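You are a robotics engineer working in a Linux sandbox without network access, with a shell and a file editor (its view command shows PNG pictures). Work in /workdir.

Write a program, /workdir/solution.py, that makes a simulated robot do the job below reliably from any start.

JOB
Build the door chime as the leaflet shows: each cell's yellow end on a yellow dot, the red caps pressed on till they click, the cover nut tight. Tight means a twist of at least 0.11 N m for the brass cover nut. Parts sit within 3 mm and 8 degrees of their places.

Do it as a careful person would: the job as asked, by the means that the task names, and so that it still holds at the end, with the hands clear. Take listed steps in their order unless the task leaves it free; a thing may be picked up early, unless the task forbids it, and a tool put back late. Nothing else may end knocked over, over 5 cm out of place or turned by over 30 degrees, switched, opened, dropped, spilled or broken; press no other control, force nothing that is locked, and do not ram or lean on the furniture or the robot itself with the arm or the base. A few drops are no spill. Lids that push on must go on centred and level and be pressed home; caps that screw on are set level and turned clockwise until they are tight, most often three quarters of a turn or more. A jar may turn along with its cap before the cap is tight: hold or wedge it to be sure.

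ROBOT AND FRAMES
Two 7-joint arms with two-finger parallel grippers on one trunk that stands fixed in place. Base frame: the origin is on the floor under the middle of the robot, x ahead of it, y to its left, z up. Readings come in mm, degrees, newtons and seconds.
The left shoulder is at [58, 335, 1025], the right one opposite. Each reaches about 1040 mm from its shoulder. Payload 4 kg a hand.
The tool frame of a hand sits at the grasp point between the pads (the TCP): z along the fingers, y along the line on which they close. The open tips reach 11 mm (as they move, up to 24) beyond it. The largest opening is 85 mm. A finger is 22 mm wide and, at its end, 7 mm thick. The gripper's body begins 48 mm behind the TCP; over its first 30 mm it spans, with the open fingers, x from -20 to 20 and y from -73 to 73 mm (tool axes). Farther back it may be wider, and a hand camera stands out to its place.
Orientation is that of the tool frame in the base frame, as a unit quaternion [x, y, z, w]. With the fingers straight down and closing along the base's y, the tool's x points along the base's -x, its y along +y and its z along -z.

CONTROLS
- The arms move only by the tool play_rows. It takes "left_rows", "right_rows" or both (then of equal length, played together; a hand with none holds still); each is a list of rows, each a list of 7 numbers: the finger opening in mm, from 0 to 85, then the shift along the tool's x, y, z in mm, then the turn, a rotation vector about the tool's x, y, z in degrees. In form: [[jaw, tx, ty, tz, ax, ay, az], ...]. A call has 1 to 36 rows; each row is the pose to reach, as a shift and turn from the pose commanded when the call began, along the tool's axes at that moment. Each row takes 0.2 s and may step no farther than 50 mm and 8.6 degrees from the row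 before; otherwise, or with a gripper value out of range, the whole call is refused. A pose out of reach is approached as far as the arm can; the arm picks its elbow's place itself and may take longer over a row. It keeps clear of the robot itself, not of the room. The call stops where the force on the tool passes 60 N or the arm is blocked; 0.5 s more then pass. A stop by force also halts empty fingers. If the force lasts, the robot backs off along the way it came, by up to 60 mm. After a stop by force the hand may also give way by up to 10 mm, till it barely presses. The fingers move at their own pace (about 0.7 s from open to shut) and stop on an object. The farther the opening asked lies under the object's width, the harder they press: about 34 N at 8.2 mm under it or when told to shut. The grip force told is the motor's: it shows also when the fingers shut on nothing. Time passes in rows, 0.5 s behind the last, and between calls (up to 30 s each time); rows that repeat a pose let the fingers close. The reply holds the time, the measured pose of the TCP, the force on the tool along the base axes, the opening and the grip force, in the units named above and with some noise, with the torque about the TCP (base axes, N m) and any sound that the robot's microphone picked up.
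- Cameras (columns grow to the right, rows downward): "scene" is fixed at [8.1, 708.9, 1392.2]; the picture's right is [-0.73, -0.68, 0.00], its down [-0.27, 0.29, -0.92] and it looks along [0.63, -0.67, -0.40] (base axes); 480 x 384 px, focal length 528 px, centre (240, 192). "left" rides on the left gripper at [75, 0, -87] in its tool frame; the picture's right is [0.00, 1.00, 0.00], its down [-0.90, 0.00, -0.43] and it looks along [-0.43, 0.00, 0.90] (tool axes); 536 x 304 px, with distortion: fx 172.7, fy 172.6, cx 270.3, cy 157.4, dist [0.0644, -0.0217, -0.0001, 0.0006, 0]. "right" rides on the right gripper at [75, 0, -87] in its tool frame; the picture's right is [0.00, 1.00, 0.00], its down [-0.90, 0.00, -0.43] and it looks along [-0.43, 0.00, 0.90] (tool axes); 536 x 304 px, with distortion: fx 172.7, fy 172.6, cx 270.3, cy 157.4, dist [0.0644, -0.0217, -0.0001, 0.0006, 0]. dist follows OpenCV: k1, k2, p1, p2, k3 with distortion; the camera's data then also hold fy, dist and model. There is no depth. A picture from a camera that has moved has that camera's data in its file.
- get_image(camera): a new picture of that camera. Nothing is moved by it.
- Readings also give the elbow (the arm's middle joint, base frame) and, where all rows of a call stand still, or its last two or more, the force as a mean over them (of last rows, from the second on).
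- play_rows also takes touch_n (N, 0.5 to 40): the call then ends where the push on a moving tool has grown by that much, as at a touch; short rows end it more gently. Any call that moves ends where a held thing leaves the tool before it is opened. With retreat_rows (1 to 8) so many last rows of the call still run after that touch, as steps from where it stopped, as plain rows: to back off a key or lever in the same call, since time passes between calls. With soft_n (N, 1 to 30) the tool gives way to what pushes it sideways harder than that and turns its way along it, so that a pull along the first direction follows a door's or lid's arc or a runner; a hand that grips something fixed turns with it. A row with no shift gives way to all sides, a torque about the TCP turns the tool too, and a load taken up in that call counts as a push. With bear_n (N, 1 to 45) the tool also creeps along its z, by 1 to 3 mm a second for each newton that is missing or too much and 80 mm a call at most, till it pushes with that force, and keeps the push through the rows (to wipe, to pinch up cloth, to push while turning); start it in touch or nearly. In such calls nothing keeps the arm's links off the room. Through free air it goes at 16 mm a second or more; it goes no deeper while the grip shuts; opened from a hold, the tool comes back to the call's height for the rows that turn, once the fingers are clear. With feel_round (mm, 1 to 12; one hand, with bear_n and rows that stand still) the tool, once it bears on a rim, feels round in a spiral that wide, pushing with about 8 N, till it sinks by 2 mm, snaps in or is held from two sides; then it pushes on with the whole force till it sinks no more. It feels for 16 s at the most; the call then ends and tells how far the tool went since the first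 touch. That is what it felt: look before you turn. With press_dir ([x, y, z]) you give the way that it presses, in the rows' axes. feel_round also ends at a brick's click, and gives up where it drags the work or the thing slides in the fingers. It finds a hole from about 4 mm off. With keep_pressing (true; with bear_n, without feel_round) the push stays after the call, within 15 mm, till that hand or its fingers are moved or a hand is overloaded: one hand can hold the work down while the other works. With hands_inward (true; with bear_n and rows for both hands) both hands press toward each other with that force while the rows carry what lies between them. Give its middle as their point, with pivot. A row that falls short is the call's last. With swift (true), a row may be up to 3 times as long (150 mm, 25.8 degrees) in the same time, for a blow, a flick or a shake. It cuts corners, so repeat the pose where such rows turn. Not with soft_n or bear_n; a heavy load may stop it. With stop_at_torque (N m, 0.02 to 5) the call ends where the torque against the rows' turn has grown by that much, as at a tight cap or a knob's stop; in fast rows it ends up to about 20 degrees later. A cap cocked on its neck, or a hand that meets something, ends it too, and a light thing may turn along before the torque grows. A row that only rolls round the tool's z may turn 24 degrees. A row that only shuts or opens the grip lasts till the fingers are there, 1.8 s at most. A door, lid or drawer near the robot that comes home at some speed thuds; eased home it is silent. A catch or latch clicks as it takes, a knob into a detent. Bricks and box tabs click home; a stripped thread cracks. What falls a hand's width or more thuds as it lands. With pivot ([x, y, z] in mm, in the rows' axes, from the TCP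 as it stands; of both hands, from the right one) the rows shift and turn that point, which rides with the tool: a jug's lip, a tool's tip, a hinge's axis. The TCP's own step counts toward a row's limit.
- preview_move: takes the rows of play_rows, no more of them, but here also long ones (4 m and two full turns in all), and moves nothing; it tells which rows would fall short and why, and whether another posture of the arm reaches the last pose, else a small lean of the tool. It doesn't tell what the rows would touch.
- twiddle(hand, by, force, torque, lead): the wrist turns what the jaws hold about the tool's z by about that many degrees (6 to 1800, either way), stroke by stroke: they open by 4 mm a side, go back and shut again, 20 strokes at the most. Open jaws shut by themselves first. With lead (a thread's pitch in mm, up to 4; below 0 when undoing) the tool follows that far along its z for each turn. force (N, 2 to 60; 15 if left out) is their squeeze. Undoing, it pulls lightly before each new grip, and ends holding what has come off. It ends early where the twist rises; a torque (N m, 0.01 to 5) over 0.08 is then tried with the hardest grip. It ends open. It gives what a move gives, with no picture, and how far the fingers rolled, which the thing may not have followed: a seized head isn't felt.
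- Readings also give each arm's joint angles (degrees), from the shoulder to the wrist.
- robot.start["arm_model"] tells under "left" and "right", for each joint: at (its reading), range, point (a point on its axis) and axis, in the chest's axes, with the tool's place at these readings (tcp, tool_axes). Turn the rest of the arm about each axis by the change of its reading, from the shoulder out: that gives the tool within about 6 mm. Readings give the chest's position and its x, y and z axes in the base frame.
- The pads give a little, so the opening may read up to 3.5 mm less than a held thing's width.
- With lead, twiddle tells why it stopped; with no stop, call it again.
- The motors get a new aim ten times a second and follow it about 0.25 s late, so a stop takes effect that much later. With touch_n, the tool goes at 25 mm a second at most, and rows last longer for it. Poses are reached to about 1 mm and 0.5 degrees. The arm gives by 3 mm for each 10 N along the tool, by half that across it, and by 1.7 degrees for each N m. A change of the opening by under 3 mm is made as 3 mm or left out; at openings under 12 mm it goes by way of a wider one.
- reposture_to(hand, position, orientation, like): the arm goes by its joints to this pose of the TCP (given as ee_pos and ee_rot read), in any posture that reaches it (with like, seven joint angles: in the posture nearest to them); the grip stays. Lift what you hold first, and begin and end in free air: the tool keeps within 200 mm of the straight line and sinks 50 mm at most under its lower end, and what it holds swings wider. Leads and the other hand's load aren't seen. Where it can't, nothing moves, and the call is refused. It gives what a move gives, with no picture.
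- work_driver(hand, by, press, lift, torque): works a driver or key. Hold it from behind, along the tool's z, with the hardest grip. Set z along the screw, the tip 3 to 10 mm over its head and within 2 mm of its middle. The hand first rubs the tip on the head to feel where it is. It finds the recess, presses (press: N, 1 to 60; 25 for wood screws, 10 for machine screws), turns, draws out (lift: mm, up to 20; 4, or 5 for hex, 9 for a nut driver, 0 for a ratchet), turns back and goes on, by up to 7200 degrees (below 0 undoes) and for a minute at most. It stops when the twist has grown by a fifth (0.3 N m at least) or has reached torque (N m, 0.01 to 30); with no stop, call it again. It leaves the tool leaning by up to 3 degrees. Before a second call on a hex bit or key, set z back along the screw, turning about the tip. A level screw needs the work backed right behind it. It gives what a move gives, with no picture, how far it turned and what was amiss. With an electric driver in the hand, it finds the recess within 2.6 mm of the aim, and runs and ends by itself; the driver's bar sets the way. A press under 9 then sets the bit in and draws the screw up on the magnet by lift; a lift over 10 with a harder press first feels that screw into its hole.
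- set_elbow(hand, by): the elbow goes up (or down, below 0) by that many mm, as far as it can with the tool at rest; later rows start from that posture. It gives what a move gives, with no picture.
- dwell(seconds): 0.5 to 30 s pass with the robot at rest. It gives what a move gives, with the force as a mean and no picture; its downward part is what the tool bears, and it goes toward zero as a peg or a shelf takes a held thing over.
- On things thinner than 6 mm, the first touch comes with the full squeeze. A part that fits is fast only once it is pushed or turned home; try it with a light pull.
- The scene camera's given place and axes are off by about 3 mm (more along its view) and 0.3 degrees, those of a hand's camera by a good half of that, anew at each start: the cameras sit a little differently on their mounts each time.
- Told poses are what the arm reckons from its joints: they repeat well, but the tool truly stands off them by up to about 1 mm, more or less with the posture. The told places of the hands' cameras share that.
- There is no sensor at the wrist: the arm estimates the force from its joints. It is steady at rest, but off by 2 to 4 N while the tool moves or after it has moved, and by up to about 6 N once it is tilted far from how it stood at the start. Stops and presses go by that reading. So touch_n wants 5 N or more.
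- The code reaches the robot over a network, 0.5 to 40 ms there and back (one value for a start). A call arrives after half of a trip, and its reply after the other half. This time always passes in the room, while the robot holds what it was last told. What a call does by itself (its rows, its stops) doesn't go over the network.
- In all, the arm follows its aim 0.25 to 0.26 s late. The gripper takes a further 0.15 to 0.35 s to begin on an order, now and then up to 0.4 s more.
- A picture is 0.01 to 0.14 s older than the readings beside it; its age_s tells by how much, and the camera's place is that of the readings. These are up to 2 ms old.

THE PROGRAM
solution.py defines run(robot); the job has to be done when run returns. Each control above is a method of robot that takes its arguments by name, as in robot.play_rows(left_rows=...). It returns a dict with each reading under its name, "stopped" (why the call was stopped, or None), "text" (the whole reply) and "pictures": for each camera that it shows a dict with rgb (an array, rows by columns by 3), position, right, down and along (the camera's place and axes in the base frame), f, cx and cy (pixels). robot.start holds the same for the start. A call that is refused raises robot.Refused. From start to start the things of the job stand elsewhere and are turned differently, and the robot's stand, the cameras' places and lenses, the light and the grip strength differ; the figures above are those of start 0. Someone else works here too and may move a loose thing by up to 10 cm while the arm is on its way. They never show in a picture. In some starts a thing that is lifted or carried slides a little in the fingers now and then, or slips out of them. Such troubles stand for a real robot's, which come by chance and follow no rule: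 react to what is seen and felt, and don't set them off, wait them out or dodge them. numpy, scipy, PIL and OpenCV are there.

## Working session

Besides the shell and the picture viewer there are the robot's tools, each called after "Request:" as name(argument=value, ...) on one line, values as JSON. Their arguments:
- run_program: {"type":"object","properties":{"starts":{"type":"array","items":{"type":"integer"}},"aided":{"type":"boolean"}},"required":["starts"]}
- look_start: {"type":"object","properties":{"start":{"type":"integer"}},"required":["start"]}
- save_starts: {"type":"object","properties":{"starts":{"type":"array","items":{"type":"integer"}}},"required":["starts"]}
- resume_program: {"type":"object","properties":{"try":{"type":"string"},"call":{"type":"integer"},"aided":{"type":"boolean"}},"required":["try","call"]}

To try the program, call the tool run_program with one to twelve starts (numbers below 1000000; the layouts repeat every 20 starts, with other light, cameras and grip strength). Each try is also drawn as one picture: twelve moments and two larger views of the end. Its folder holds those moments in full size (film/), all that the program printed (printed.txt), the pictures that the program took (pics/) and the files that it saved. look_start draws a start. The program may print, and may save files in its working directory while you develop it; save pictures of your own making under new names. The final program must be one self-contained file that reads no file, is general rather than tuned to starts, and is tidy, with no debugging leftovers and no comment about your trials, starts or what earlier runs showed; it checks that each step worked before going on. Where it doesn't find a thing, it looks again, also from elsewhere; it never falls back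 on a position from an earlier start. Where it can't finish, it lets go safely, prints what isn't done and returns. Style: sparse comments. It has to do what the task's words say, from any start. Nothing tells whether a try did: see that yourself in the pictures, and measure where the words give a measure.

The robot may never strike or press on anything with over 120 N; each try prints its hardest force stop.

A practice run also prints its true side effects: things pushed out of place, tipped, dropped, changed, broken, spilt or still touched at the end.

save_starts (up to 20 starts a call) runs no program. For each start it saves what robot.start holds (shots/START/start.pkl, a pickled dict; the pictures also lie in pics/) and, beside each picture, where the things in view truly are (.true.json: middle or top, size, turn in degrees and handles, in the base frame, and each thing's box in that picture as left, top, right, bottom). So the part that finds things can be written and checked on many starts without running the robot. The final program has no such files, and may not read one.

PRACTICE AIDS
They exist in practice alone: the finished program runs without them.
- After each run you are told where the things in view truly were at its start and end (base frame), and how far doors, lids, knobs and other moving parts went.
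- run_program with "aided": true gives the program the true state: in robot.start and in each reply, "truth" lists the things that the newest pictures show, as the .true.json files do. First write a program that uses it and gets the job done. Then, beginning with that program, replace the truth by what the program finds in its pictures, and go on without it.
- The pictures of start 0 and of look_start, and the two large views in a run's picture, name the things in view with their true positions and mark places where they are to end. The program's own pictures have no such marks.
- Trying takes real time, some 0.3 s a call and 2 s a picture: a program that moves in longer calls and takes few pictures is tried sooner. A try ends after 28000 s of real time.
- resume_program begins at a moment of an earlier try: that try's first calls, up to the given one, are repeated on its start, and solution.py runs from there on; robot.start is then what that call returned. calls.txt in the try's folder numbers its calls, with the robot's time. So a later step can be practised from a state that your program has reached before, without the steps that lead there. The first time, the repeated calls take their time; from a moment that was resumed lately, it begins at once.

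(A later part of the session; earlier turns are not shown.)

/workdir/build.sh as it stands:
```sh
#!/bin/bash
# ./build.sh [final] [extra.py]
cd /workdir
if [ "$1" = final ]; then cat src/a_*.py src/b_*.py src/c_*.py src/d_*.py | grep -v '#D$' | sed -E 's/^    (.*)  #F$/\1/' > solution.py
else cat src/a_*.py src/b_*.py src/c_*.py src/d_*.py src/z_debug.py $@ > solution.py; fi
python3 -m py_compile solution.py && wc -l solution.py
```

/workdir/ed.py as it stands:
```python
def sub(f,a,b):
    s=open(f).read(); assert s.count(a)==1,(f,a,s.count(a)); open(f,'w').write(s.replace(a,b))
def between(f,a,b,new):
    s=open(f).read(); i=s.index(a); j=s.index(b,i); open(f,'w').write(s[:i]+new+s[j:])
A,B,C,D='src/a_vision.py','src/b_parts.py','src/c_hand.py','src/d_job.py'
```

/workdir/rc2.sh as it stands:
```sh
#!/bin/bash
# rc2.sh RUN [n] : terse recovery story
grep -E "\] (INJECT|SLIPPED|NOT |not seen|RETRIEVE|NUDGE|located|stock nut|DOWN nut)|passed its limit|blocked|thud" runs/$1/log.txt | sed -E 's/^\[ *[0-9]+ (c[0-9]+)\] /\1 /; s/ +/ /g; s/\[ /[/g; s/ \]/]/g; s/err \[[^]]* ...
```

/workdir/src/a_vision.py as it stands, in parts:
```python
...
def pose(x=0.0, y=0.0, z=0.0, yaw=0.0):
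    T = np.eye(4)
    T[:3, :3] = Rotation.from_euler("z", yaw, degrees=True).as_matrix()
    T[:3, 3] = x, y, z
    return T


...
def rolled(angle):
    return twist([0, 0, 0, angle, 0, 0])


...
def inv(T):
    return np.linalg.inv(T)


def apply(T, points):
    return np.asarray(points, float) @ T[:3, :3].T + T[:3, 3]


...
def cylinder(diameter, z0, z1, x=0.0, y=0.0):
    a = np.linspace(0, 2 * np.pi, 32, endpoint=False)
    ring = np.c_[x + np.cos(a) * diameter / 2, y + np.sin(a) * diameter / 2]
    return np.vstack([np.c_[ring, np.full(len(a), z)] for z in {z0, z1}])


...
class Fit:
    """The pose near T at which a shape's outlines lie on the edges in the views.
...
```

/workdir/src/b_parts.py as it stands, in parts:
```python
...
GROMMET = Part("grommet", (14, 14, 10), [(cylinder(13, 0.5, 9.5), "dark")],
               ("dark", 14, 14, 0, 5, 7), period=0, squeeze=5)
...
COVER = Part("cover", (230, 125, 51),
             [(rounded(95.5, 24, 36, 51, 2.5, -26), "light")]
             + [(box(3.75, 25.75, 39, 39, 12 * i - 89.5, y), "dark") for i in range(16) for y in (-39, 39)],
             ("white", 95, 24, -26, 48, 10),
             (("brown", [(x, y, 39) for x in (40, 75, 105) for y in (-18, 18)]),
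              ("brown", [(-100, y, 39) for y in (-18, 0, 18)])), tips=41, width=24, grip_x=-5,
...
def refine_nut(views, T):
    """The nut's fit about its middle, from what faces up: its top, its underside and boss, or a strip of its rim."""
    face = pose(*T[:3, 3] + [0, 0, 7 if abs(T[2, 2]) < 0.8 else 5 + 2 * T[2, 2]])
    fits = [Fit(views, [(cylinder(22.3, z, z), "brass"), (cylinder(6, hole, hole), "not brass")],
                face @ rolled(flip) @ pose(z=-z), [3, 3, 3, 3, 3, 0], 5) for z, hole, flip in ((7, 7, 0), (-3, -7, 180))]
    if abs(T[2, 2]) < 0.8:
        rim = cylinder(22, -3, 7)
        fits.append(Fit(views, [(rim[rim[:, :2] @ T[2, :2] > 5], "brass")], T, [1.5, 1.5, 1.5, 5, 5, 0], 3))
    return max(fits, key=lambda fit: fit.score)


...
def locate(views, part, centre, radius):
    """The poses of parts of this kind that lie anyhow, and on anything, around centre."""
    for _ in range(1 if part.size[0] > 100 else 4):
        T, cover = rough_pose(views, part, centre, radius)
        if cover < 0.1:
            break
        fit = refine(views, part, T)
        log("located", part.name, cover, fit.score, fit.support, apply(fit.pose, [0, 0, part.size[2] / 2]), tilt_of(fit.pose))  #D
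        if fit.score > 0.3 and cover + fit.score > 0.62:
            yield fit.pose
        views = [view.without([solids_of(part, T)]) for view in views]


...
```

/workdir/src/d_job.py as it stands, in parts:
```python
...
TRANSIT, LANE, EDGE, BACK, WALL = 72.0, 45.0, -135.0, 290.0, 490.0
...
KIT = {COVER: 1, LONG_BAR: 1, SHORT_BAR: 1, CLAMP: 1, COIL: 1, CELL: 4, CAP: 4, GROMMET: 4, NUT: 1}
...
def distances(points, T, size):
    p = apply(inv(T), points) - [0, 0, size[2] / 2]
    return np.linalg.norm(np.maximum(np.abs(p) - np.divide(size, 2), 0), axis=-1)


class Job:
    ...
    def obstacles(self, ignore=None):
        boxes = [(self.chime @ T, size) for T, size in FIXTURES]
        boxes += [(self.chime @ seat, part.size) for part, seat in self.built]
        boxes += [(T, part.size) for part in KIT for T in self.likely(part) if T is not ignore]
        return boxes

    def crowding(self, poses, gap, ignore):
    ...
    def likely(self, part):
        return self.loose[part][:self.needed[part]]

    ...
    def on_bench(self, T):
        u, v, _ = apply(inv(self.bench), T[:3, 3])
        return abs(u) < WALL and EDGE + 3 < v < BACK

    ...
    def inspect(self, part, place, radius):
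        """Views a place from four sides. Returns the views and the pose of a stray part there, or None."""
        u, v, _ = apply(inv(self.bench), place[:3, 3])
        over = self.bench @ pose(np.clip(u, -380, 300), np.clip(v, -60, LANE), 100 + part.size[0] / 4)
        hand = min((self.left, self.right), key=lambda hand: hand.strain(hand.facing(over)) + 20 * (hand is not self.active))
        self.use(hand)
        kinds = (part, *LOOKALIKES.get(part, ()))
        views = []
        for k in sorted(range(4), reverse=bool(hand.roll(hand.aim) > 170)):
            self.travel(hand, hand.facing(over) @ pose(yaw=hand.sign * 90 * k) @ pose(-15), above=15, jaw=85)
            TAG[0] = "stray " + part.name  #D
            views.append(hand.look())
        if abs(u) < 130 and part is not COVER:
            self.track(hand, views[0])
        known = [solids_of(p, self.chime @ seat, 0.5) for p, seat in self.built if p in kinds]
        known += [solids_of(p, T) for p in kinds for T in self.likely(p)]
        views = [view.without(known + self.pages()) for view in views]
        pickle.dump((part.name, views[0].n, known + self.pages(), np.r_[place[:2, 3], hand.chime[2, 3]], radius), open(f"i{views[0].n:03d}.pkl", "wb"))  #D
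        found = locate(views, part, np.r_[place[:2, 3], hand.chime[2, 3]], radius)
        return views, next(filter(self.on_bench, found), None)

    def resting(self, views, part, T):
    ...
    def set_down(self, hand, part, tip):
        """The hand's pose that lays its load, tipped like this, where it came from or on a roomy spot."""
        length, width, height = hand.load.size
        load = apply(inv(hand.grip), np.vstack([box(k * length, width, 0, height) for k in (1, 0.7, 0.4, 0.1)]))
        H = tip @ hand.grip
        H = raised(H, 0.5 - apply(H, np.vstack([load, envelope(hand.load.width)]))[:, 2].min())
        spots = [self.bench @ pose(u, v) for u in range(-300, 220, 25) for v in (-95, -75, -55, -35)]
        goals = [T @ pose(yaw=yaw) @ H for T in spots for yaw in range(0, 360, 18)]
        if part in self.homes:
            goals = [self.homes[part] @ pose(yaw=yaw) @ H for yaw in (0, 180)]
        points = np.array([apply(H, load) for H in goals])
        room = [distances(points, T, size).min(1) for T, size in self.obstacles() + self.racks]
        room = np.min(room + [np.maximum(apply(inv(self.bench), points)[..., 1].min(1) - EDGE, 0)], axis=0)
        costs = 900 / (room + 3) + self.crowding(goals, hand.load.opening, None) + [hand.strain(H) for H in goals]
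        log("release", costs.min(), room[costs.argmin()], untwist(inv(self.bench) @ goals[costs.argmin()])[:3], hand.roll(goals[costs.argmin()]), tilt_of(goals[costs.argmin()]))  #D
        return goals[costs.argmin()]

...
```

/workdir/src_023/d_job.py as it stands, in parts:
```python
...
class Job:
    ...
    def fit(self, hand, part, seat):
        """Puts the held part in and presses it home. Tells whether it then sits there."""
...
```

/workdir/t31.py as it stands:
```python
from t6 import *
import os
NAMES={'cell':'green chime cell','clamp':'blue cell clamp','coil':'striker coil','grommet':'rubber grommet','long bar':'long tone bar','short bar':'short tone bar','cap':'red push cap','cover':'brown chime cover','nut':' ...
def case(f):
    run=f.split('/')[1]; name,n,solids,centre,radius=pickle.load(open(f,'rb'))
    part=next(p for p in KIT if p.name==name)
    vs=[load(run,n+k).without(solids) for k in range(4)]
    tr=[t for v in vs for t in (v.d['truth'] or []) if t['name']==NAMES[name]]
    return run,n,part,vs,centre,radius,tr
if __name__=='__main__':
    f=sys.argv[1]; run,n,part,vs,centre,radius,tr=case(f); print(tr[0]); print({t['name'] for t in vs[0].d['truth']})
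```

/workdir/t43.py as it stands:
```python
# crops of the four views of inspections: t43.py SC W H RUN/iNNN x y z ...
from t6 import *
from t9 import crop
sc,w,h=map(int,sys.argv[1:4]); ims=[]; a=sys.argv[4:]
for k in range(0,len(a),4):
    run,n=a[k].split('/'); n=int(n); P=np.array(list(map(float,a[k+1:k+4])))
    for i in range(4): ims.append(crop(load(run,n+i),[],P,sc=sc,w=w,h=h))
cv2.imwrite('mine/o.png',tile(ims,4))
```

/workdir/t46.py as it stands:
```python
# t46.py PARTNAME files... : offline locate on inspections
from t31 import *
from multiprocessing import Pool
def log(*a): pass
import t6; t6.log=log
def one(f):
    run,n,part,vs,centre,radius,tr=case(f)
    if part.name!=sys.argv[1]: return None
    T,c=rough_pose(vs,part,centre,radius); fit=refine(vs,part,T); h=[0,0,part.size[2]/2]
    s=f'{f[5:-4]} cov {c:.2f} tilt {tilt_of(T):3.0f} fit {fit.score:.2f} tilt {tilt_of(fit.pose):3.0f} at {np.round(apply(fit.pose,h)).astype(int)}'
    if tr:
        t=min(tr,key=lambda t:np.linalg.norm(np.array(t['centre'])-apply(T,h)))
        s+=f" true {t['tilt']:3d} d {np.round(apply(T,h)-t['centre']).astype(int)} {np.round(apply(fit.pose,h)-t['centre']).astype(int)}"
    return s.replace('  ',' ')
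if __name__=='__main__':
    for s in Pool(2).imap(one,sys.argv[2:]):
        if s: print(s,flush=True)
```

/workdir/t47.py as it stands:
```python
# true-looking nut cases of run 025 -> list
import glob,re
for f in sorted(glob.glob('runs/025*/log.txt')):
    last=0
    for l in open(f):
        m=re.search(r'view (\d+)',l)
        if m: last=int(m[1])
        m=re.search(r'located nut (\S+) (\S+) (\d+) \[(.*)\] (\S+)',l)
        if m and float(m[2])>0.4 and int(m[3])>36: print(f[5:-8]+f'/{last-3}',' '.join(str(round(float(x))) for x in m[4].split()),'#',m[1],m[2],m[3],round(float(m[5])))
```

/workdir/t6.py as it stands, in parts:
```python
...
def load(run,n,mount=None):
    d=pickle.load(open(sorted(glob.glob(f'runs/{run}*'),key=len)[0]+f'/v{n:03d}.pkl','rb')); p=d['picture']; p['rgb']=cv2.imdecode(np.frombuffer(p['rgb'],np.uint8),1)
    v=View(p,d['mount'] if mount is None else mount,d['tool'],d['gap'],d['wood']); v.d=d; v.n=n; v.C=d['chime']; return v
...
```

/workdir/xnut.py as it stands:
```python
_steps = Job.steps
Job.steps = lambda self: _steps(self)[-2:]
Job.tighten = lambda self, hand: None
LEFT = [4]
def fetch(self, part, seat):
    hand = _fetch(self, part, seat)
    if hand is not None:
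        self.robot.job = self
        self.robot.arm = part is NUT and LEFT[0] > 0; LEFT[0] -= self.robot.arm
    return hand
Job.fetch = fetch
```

View /workdir/mine/o.png

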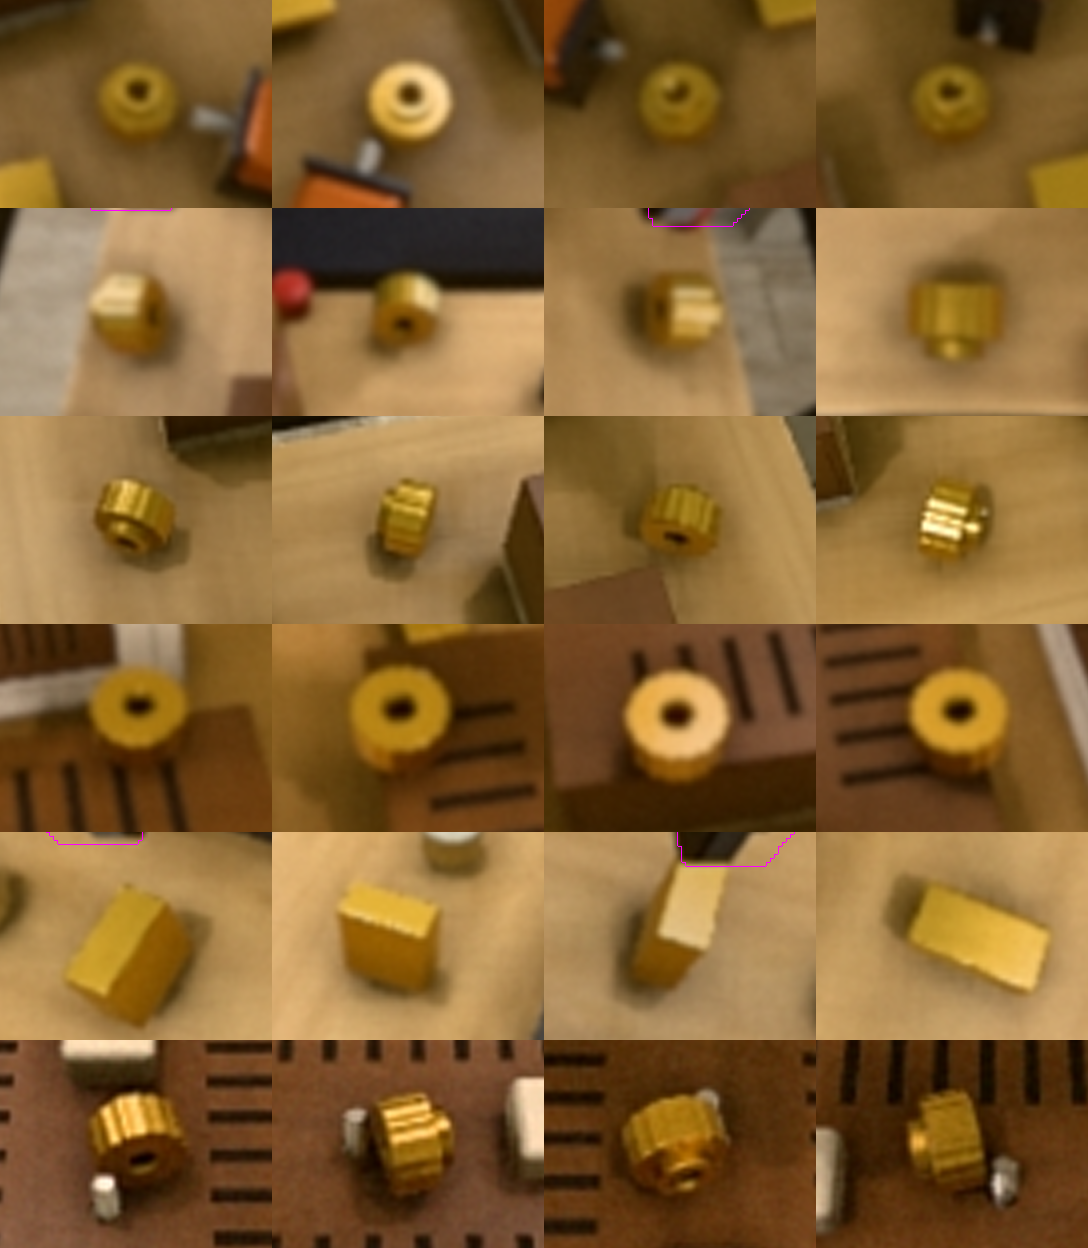

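```bash
cd /workdir; cat t40.py; python3 t47.py > mine/nuts.txt; cat > t48.py <<'E'
from t31 import *
for l in open('mine/nuts.txt'):
    a=l.split(); run,n=a[0].split('/'); c=np.array(a[1:4],float); tilt=int(a[-1])
    if 30<tilt<150 or int(a[-2])<86: continue
    vs=[load(run,int(n)+k) for k in range(4)]
    face=pose(*c+[0,0,7 if tilt<90 else 3]); out=[]
    for tint in ('not brass','dark'):
        fs=[Fit(vs,[(cylinder(22.3,z,z),"brass"),(cylinder(6,hole,hole),tint)],face@rolled(flip)@pose(z=-z),[3,3,3,3,3,0],5) for z,hole,flip in ((7,7,0),(-3,-7,180))]
        out+=[round(f.score,2) for f in fs]
    d=Fit(vs,[(cylinder(22.3,0,0),"brass")],face,[3,3,3,3,3,0],5); h=Fit(vs,[(cylinder(6,0,0),"dark")],d.pose@pose(z=2),[1,1,3,0,0,0],3)
    print(a[0],out,'disc z',round(d.pose[2,3],1),round(d.score,2),'hole dz',round(h.pose[2,3]-d.pose[2,3],1),round(h.score,2))
E
python3 t48.py
```

```text
from t31 import *
from multiprocessing import Pool
import collections
cs=pickle.load(open('mine/cases023.pkl','rb'))
def log(*a): pass
import t6; t6.log=log
def one(f):
    run,n,part,vs,centre,radius,tr=case(f); h=[0,0,part.size[2]/2]; out=[]
    for k in range(2):
        T,c=rough_pose(vs,part,centre,170); fit=refine(vs,part,T); P=apply(fit.pose,h)
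        d=min([np.linalg.norm(np.array(t['centre'])-P) for t in tr] or [99])
        t=min(tr,key=lambda t:np.linalg.norm(np.array(t['centre'])-P)) if tr else None
        if part is NUT and k==0 and f[-7:-4] in('175','179','112'): d=0
        out.append((part.name,d<7,round(float(c),2),round(fit.score,2),f[14:-4],np.round(P).astype(int).tolist(),round(tilt_of(fit.pose)),t and t['tilt']))
        if d>=7: break
        vs=[v.without([solids_of(part,fit.pose,3)]) for v in vs]
    return out
if __name__=='__main__':
    fs=[]
    for name in cs:
        last=None
        for f,tr,ce,r in cs[name]:
            t=min(tr,key=lambda t:np.linalg.norm(np.array(t['centre'])-ce)) if tr else None
            if 'start0' in f: continue
            key=(f[:16],t['tilt']//8,t['centre'][2]//3,t['centre'][1]//30) if t else f
            if key!=last: fs.append(f)
            last=key
    R=[x for o in Pool(2).imap(one,fs) for x in o]; pickle.dump(R,open('mine/R.pkl','wb'))
    for name in cs:
        print(name,'POS',sorted((r[2],r[3]) for r in R if r[0]==name and r[1])[:5],'n',sum(r[0]==name and r[1] for r in R))
        print('    NEG',[r[2:6] for r in sorted((r for r in R if r[0]==name and not r[1]),key=lambda r:-r[2]-r[3]/2)[:4]])
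        print('    TILT',[r[4:] for r in R if r[0]==name and r[1] and name in('cap','grommet') and abs(r[6]-r[7])>20 and not(name=='grommet' and abs(r[6]+r[7]-180)<20)])
025_start11/23 [0.58, 0.63, 0.56, 0.73] disc z 914.8 0.73 hole dz 3.2 0.73
025_start11/27 [0.56, 0.55, 0.61, 0.75] disc z 914.3 0.71 hole dz 4.1 0.95
025_start11/31 [0.59, 0.72, 0.62, 0.83] disc z 913.4 0.83 hole dz 4.8 0.89
025_start13/24 [0.79, 0.58, 0.74, 0.49] disc z 919.1 0.75 hole dz -0.1 0.8
025_start13/28 [0.62, 0.57, 0.72, 0.65] disc z 919.2 0.58 hole dz 0.3 1.0
025_start13/33 [0.77, 0.72, 0.8, 0.74] disc z 966.6 0.86 hole dz -0.7 0.77
025_start13/37 [0.64, 0.61, 0.78, 0.59] disc z 966.8 0.82 hole dz -0.4 0.86
025_start13/51 [0.74, 0.59, 0.77, 0.59] disc z 966.9 0.73 hole dz -0.1 0.78
025_start13/55 [0.7, 0.59, 0.79, 0.56] disc z 966.1 0.81 hole dz 0.5 0.94
025_start13/73 [0.77, 0.62, 0.77, 0.65] disc z 966.5 0.82 hole dz -1.1 0.69
025_start13/77 [0.61, 0.56, 0.78, 0.55] disc z 966.3 0.75 hole dz 0.1 0.97
025_start16/23 [0.82, 0.59, 0.77, 0.56] disc z 918.7 0.84 hole dz -0.4 0.77
025_start16/27 [0.87, 0.7, 0.85, 0.73] disc z 918.8 0.95 hole dz -0.0 0.98
025_start16/32 [0.9, 0.72, 0.87, 0.7] disc z 965.7 0.92 hole dz -0.2 0.75
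025_start16/36 [0.91, 0.65, 0.83, 0.67] disc z 965.8 0.88 hole dz -0.2 0.88
025_start16/50 [0.9, 0.66, 0.85, 0.67] disc z 966.0 0.89 hole dz -0.6 0.89
025_start2/36 [0.76, 0.65, 0.8, 0.68] disc z 965.9 0.79 hole dz -0.2 0.79
025_start2/40 [0.5, 0.52, 0.7, 0.45] disc z 966.0 0.64 hole dz 0.4 0.89
025_start7/23 [0.75, 0.55, 0.63, 0.6] disc z 918.2 0.74 hole dz -0.9 0.67
025_start7/27 [0.84, 0.55, 0.76, 0.54] disc z 917.9 0.76 hole dz -0.1 0.84
025_start7/125 [0.69, 0.57, 0.68, 0.57] disc z 918.1 0.65 hole dz -0.1 0.92
```

```bash
cd /workdir; python3 - <<'E'
import pickle
R=pickle.load(open('mine/R.pkl','rb'))
for n in sorted({r[0] for r in R}):
    print(n,'NEG',sorted([(round(r[2]+r[3],2),r[2],r[3]) for r in R if r[0]==n and not r[1] and r[2]>0.05])[::-1][:5],'POS',sorted((round(r[2]+r[3],2),r[2],r[3]) for r in R if r[0]==n and r[1])[:3])
E
python3 - <<'E'
from ed import *
sub(B,'(cylinder(6, hole, hole), "not brass")]','(cylinder(6, hole, hole), "dark")]')
sub(D,'''        boxes += [(self.chime @ seat, part.size) for part, seat in self.built]
        boxes += [(T, part.size) for part in KIT for T in self.likely(part) if T is not ignore]
        return boxes
''','''        things = [(part, self.chime @ seat) for part, seat in self.built]
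        things += [(part, T) for part in KIT for T in self.likely(part) if T is not ignore]
        for part, T in things:
            boxes += [(T, (230, 125, 39)), (T @ pose(-26), (96, 24, 51))] if part is COVER else [(T, part.size)]
        return boxes
''')
sub(D,'''        return views, next(filter(self.on_bench, found), None)
''','''        return views, next((T for T in found if self.on_bench(T) and self.borne(part, T)), None)

    def borne(self, part, T):
        """Whether a part at T would lie on the bench or against something known."""
        middle = apply(T, [0, 0, part.size[2] / 2])
        nearest = min(distances(middle, *box) for box in self.obstacles() + self.racks)
        return middle[2] - self.chime[2, 3] < max(part.size[1:]) / 2 + 4 or nearest < np.linalg.norm(part.size) / 2 + 10
''')
sub(D,"np.maximum(apply(inv(self.bench), points)[..., 1].min(1) - EDGE, 0)]","np.maximum(apply(inv(self.bench), points)[..., 1].min(1) - EDGE, 0) / 2]")
E
echo "LOOKALIKES[NUT] = (LONG_BAR, SHORT_BAR, CELL)" >> xnut.py
```

```text
cap NEG [(1.06, 0.24, 0.82)] POS [(1.08, 0.26, 0.82), (1.2, 0.25, 0.95), (1.28, 0.28, 1.0)]
cell NEG [(0.14, 0.12, 0.02), (0.14, 0.12, 0.02)] POS [(1.01, 0.31, 0.7), (1.13, 0.48, 0.65), (1.18, 0.52, 0.66)]
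clamp NEG [] POS [(1.24, 0.34, 0.9), (1.25, 0.32, 0.93), (1.3, 0.47, 0.83)]
coil NEG [] POS [(0.69, 0.16, 0.53), (0.7, 0.18, 0.52), (0.71, 0.15, 0.56)]
cover NEG [(0.28, 0.26, 0.02)] POS [(1.38, 0.46, 0.92), (1.42, 0.48, 0.94)]
grommet NEG [(1.33, 0.33, 1.0), (0.62, 0.27, 0.35), (0.56, 0.14, 0.42), (0.46, 0.07, 0.39), (0.34, 0.22, 0.12)] POS [(0.8, 0.35, 0.45), (1.17, 0.22, 0.95), (1.17, 0.22, 0.95)]
long bar NEG [] POS [(1.09, 0.3, 0.79), (1.19, 0.33, 0.86), (1.47, 0.66, 0.81)]
nut NEG [(1.46, 0.61, 0.85), (1.35, 0.45, 0.9), (1.3, 0.41, 0.89), (0.57, 0.45, 0.12), (0.55, 0.45, 0.1)] POS [(0.6, 0.2, 0.4), (1.36, 0.46, 0.9), (1.46, 0.68, 0.78)]
short bar NEG [] POS [(1.07, 0.41, 0.66), (1.13, 0.67, 0.46), (1.35, 0.41, 0.94)]
```

```bash
cd /workdir; python3 - <<'E'
from ed import *
sub(B,"if fit.score > 0.3 and cover + fit.score > 0.62:","if fit.score > 0.3 and cover + fit.score > (0.62 if part is GROMMET else 0.5):")
E
./build.sh xinj.py xnut.py
```

```text
1668 solution.py
```

Request:
run_program(starts=[1,2,5,7,10,11])

```text
start 1: the program ran to its end; ended at 572 s after 304 calls; force stops 0; side effects: none; picture: runs/026_start1/film.png
truly, at the start (base frame, mm): rubber grommet middle [442.0, 126.0, 910.0], turned -56.0 degrees; green chime cell middle [519.0, 209.0, 917.0], turned -91.0 degrees; rubber grommet middle [368.0, 5.0, 910.0], turned -29.0 degrees; green chime cell middle [518.0, 164.0, 917.0], turned -91.0 degrees; rubber grommet middle [386.0, 97.0, 910.0], turned 101.0 degrees; green chime cell middle [518.0, 119.0, 917.0], turned -91.0 degrees; rubber grommet middle [379.0, 158.0, 910.0], turned 21.0 degrees; green chime cell middle [517.0, 74.0, 917.0], turned -91.0 degrees; long tone bar middle [496.0, -344.0,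 919.0], turned -94.0 degrees; short tone bar middle [445.0, -341.0, 919.0], turned -94.0 degrees; blue cell clamp middle [397.0, -338.0, 921.0], turned -94.0 degrees; striker coil middle [560.0, -252.0, 920.0], turned 41.0 degrees; brown chime cover middle [683.0, -333.0, 930.0], turned -89.0 degrees; red push cap middle [384.0, -31.0, 911.0], turned -37.0 degrees; red push cap middle [486.0, 273.0, 911.0], turned -145.0 degrees; red push cap middle [457.0, 77.0, 911.0], turned -60.0 degrees
truly, at the end (base frame, mm): green chime cell middle [519.0, 209.0, 917.0], turned -91.0 degrees; green chime cell middle [518.0, 164.0, 917.0], turned -91.0 degrees; green chime cell middle [518.0, 119.0, 917.0], turned -91.0 degrees; green chime cell middle [517.0, 74.0, 917.0], turned -91.0 degrees; long tone bar middle [496.0, -344.0, 919.0], turned -94.0 degrees; short tone bar middle [445.0, -341.0, 919.0], turned -93.0 degrees; blue cell clamp middle [397.0, -338.0, 921.0], turned -94.0 degrees; striker coil middle [583.0, -344.0, 920.0], turned 45.0 degrees; brown chime cover middle [475.0, -86.0, 938.0], turned -90.0 degrees; red push cap middle [486.0, 273.0, 911.0], turned -145.0 degrees; red push cap middle [451.0, 194.0, 911.0], turned -142.0 degrees; brass cover nut middle [474.0, -143.0, 965.0], turned 70.0 degrees; brass latch bolt middle [418.0, 340.0, 919.0], turned -90.0 degrees; steel thumb nut middle [418.0, 399.0, 912.0], turned -90.0 degrees; bar rest middle [446.0, -341.0, 911.0], turned -94.0 degrees; black lock cover middle [503.0, 390.0, 920.0], turned -90.0 degrees
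The chime is built.

start 2: the program ran to its end; ended at 493 s after 266 calls; force stops 0; side effects: none; picture: runs/026_start2/film.png
truly, at the start (base frame, mm): rubber grommet middle [408.0, 123.0, 910.0], turned 49.0 degrees; green chime cell middle [476.0, 204.0, 917.0], turned -80.0 degrees; rubber grommet middle [441.0, 258.0, 910.0], turned 112.0 degrees; green chime cell middle [484.0, 159.0, 917.0], turned -80.0 degrees; rubber grommet middle [367.0, -54.0, 910.0], turned -108.0 degrees; green chime cell middle [492.0, 115.0, 917.0], turned -80.0 degrees; rubber grommet middle [384.0, -174.0, 910.0], turned -119.0 degrees; green chime cell middle [500.0, 71.0, 917.0], turned -80.0 degrees; long tone bar middle [517.0, -323.0, 919.0], turned -85.0 degrees; short tone bar middle [466.0, -327.0, 919.0], turned -85.0 degrees; blue cell clamp middle [418.0, -331.0, 921.0], turned -85.0 degrees; striker coil middle [569.0, -354.0, 920.0], turned -4.0 degrees; brown chime cover middle [676.0, -343.0, 930.0], turned -84.0 degrees; red push cap middle [574.0, 292.0, 911.0], turned -98.0 degrees; red push cap middle [387.0, 39.0, 911.0], turned -4.0 degrees; red push cap middle [409.0, 160.0, 911.0], turned 31.0 degrees
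truly, at the end (base frame, mm): rubber grommet middle [408.0, 123.0, 910.0], turned 49.0 degrees; green chime cell middle [476.0, 204.0, 917.0], turned -80.0 degrees; rubber grommet middle [441.0, 258.0, 910.0], turned 112.0 degrees; green chime cell middle [484.0, 159.0, 917.0], turned -80.0 degrees; rubber grommet middle [367.0, -54.0, 910.0], turned -108.0 degrees; green chime cell middle [492.0, 115.0, 917.0], turned -80.0 degrees; rubber grommet middle [384.0, -174.0, 910.0], turned -119.0 degrees; green chime cell middle [500.0, 71.0, 917.0], turned -80.0 degrees; long tone bar middle [517.0, -323.0, 919.0], turned -85.0 degrees; short tone bar middle [466.0, -327.0, 919.0], turned -85.0 degrees; blue cell clamp middle [418.0, -331.0, 921.0], turned -85.0 degrees; striker coil middle [569.0, -354.0, 920.0], turned -4.0 degrees; brown chime cover middle [472.0, -86.0, 938.0], turned -90.0 degrees; red push cap middle [574.0, 292.0, 911.0], turned -98.0 degrees; red push cap middle [387.0, 39.0, 911.0], turned -4.0 degrees; red push cap middle [409.0, 160.0, 911.0], turned 31.0 degrees
The chime is built.

start 5: the program ran to its end; ended at 542 s after 296 calls; force stops 0; side effects: none; picture: runs/026_start5/film.png
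truly, at the start (base frame, mm): rubber grommet middle [371.0, 249.0, 910.0], turned -113.0 degrees; green chime cell middle [476.0, 217.0, 917.0], turned -90.0 degrees; rubber grommet middle [328.0, -148.0, 910.0], turned 48.0 degrees; green chime cell middle [476.0, 172.0, 917.0], turned -90.0 degrees; rubber grommet middle [397.0, 79.0, 910.0], turned -170.0 degrees; green chime cell middle [476.0, 127.0, 917.0], turned -90.0 degrees; rubber grommet middle [343.0, 62.0, 910.0], turned 178.0 degrees; green chime cell middle [476.0, 82.0, 917.0], turned -90.0 degrees; long tone bar middle [452.0, -333.0, 919.0], turned -85.0 degrees; short tone bar middle [401.0, -338.0, 919.0], turned -85.0 degrees; blue cell clamp middle [353.0, -342.0, 921.0], turned -85.0 degrees; striker coil middle [515.0, -272.0, 920.0], turned -167.0 degrees; brown chime cover middle [633.0, -325.0, 930.0], turned -90.0 degrees; red push cap middle [379.0, 185.0, 911.0], turned 94.0 degrees; red push cap middle [337.0, 278.0, 911.0], turned 169.0 degrees; red push cap middle [327.0, -224.0, 911.0], turned 5.0 degrees
truly, at the end (base frame, mm): green chime cell middle [476.0, 217.0, 917.0], turned -90.0 degrees; green chime cell middle [476.0, 172.0, 917.0], turned -90.0 degrees; green chime cell middle [476.0, 127.0, 917.0], turned -90.0 degrees; green chime cell middle [476.0, 82.0, 917.0], turned -90.0 degrees; long tone bar middle [452.0, -334.0, 919.0], turned -85.0 degrees; short tone bar middle [401.0, -338.0, 919.0], turned -85.0 degrees; blue cell clamp middle [353.0, -342.0, 921.0], turned -85.0 degrees; striker coil middle [515.0, -272.0, 920.0], turned -167.0 degrees; brown chime cover middle [422.0, -86.0, 938.0], turned -90.0 degrees; red push cap middle [327.0, -224.0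, 911.0], turned 5.0 degrees; red push cap middle [391.0, -232.0, 911.0], turned 160.0 degrees; brass latch bolt middle [368.0, 340.0, 919.0], turned -90.0 degrees; black lock cover middle [453.0, 390.0, 920.0], turned -90.0 degrees; steel thumb nut middle [368.0, 399.0, 912.0], turned -90.0 degrees; bar rest middle [402.0, -338.0, 911.0], turned -85.0 degrees; steel thumb nut middle [368.0, 455.0, 912.0], turned -90.0 degrees
truly, parts that move: guide book drawer slides from 0 (shut) to 275 (open) mm: 0 at the start, 0 to 0 on the way, 0 at the end
The chime is built.

start 7: the program ran to its end; ended at 619 s after 328 calls; force stops 0; side effects: ch nut on the floor; picture: runs/026_start7/film.png
truly, at the start (base frame, mm): rubber grommet middle [680.0, 399.0, 910.0], turned 91.0 degrees; green chime cell middle [576.0, 318.0, 917.0], turned -90.0 degrees; rubber grommet middle [609.0, 371.0, 910.0], turned 14.0 degrees; green chime cell middle [576.0, 273.0, 917.0], turned -90.0 degrees; rubber grommet middle [428.0, 1.0, 910.0], turned 174.0 degrees; green chime cell middle [576.0, 228.0, 917.0], turned -90.0 degrees; rubber grommet middle [527.0, 368.0, 910.0], turned -160.0 degrees; green chime cell middle [576.0, 183.0, 917.0], turned -90.0 degrees; long tone bar middle [543.0, -215.0, 919.0], turned -96.0 degrees; short tone bar middle [492.0, -210.0, 919.0], turned -96.0 degrees; blue cell clamp middle [444.0, -205.0, 921.0], turned -96.0 degrees; striker coil middle [600.0, -275.0, 920.0], turned -5.0 degrees; brown chime cover middle [733.0, -225.0, 930.0], turned -90.0 degrees; red push cap middle [507.0, 245.0, 911.0], turned 133.0 degrees; red push cap middle [437.0, 285.0, 911.0], turned 131.0 degrees; red push cap middle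 [620.0, 429.0, 911.0], turned 155.0 degrees
truly, at the end (base frame, mm): rubber grommet middle [680.0, 399.0, 910.0], turned 91.0 degrees; green chime cell middle [576.0, 318.0, 917.0], turned -90.0 degrees; rubber grommet middle [609.0, 371.0, 910.0], turned 14.0 degrees; green chime cell middle [576.0, 273.0, 917.0], turned -90.0 degrees; rubber grommet middle [428.0, 1.0, 910.0], turned 174.0 degrees; green chime cell middle [576.0, 228.0, 917.0], turned -90.0 degrees; rubber grommet middle [527.0, 368.0, 910.0], turned -160.0 degrees; green chime cell middle [576.0, 183.0, 917.0], turned -90.0 degrees; long tone bar middle [543.0, -215.0, 919.0], turned -95.0 degrees; short tone bar middle [492.0, -210.0, 919.0], turned -96.0 degrees; blue cell clamp middle [444.0, -205.0, 921.0], turned -95.0 degrees; striker coil middle [600.0, -275.0, 920.0], turned -5.0 degrees; brown chime cover middle [525.0, 17.0, 938.0], turned -90.0 degrees; red push cap middle [507.0, 245.0, 911.0], turned 133.0 degrees; red push cap middle [434.0, 348.0, 912.0], turned -93.0 degrees; red push cap middle [620.0, 429.0, 911.0], turned 155.0 degrees
Stopped: no nut was found. Not done: fit 1 x long bar, fit 1 x short bar, fit 1 x clamp, fit 1 x coil, fit 4 x cell, fit 4 x cap, fit 4 x grommet, fit 1 x nut, tighten the nut.

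start 10: the program ran to its end; ended at 755 s after 368 calls; force stops 0; side effects: ch nut on the floor; picture: runs/026_start10/film.png
truly, at the start (base frame, mm): rubber grommet middle [500.0, 172.0, 910.0], turned 26.0 degrees; green chime cell middle [564.0, 295.0, 917.0], turned -86.0 degrees; rubber grommet middle [660.0, 356.0, 910.0], turned -59.0 degrees; green chime cell middle [567.0, 250.0, 917.0], turned -86.0 degrees; rubber grommet middle [452.0, 318.0, 910.0], turned -78.0 degrees; green chime cell middle [571.0, 205.0, 917.0], turned -86.0 degrees; rubber grommet middle [507.0, 307.0, 910.0], turned 108.0 degrees; green chime cell middle [574.0, 160.0, 917.0], turned -86.0 degrees; long tone bar middle [547.0, -270.0, 919.0], turned -86.0 degrees; short tone bar middle [496.0, -274.0, 919.0], turned -86.0 degrees; blue cell clamp middle [448.0, -277.0, 921.0], turned -86.0 degrees; striker coil middle [619.0, -249.0, 920.0], turned 35.0 degrees; brown chime cover middle [733.0, -275.0, 930.0], turned -90.0 degrees; red push cap middle [484.0, 266.0, 911.0], turned 41.0 degrees; red push cap middle [426.0, 67.0, 911.0], turned 76.0 degrees; red push cap middle [652.0, 314.0, 911.0], turned -161.0 degrees
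truly, at the end (base frame, mm): rubber grommet middle [500.0, 172.0, 910.0], turned 26.0 degrees; green chime cell middle [564.0, 295.0, 917.0], turned -86.0 degrees; rubber grommet middle [660.0, 356.0, 910.0], turned -59.0 degrees; green chime cell middle [567.0, 250.0, 917.0], turned -86.0 degrees; rubber grommet middle [452.0, 318.0, 910.0], turned -78.0 degrees; green chime cell middle [571.0, 205.0, 917.0], turned -86.0 degrees; rubber grommet middle [507.0, 307.0, 910.0], turned 108.0 degrees; green chime cell middle [574.0, 160.0, 917.0], turned -86.0 degrees; long tone bar middle [547.0, -270.0, 919.0], turned -88.0 degrees; short tone bar middle [496.0, -274.0, 919.0], turned -86.0 degrees; blue cell clamp middle [448.0, -277.0, 921.0], turned -86.0 degrees; striker coil middle [619.0, -249.0, 920.0], turned 35.0 degrees; brown chime cover middle [524.0, -36.0, 938.0], turned -90.0 degrees; red push cap middle [484.0, 266.0, 911.0], turned 41.0 degrees; red push cap middle [426.0, 67.0, 911.0], turned 76.0 degrees; red push cap middle [652.0, 314.0, 911.0], turned -161.0 degrees
Stopped: no nut was found. Not done: fit 1 x long bar, fit 1 x short bar, fit 1 x clamp, fit 1 x coil, fit 4 x cell, fit 4 x cap, fit 4 x grommet, fit 1 x nut, tighten the nut.

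start 11: the program ran to its end; ended at 614 s after 323 calls; force stops 0; side effects: none; picture: runs/026_start11/film.png
truly, at the start (base frame, mm): rubber grommet middle [451.0, 228.0, 910.0], turned 153.0 degrees; green chime cell middle [521.0, 253.0, 917.0], turned -89.0 degrees; rubber grommet middle [467.0, 68.0, 910.0], turned -175.0 degrees; green chime cell middle [522.0, 208.0, 917.0], turned -89.0 degrees; rubber grommet middle [432.0, 148.0, 910.0], turned -123.0 degrees; green chime cell middle [523.0, 163.0, 917.0], turned -89.0 degrees; rubber grommet middle [396.0, 115.0, 910.0], turned -51.0 degrees; green chime cell middle [524.0, 118.0, 917.0], turned -89.0 degrees; long tone bar middle [487.0, -347.0, 919.0], turned -95.0 degrees; short tone bar middle [437.0, -342.0, 919.0], turned -95.0 degrees; blue cell clamp middle [389.0, -338.0, 921.0], turned -95.0 degrees; striker coil middle [570.0, -272.0, 920.0], turned -123.0 degrees; brown chime cover middle [684.0, -337.0, 930.0], turned -89.0 degrees; red push cap middle [423.0, 64.0, 911.0], turned 159.0 degrees; red push cap middle [372.0, 271.0, 911.0], turned -27.0 degrees; red push cap middle [357.0, 22.0, 911.0], turned -86.0 degrees
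truly, at the end (base frame, mm): rubber grommet middle [451.0, 228.0, 910.0], turned 153.0 degrees; green chime cell middle [521.0, 253.0, 917.0], turned -89.0 degrees; rubber grommet middle [467.0, 68.0, 910.0], turned -175.0 degrees; green chime cell middle [522.0, 208.0, 917.0], turned -89.0 degrees; rubber grommet middle [432.0, 148.0, 910.0], turned -123.0 degrees; green chime cell middle [523.0, 163.0, 917.0], turned -89.0 degrees; rubber grommet middle [396.0, 115.0, 910.0], turned -51.0 degrees; green chime cell middle [524.0, 118.0, 917.0], turned -89.0 degrees; long tone bar middle [488.0, -347.0, 919.0], turned -96.0 degrees; short tone bar middle [437.0, -342.0, 919.0], turned -96.0 degrees; blue cell clamp middle [390.0, -337.0, 921.0], turned -96.0 degrees; striker coil middle [570.0, -272.0, 920.0], turned -123.0 degrees; brown chime cover middle [473.0, -85.0, 938.0], turned -90.0 degrees; red push cap middle [423.0, 64.0, 911.0], turned 159.0 degrees; red push cap middle [372.0, 271.0, 911.0], turned -27.0 degrees; red push cap middle [357.0, 22.0, 911.0], turned -86.0 degrees
Stopped: the nut did not go into its place. Not done: fit 1 x long bar, fit 1 x short bar, fit 1 x clamp, fit 1 x coil, fit 4 x cell, fit 4 x cap, fit 4 x grommet, fit 1 x nut, tighten the nut.
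```

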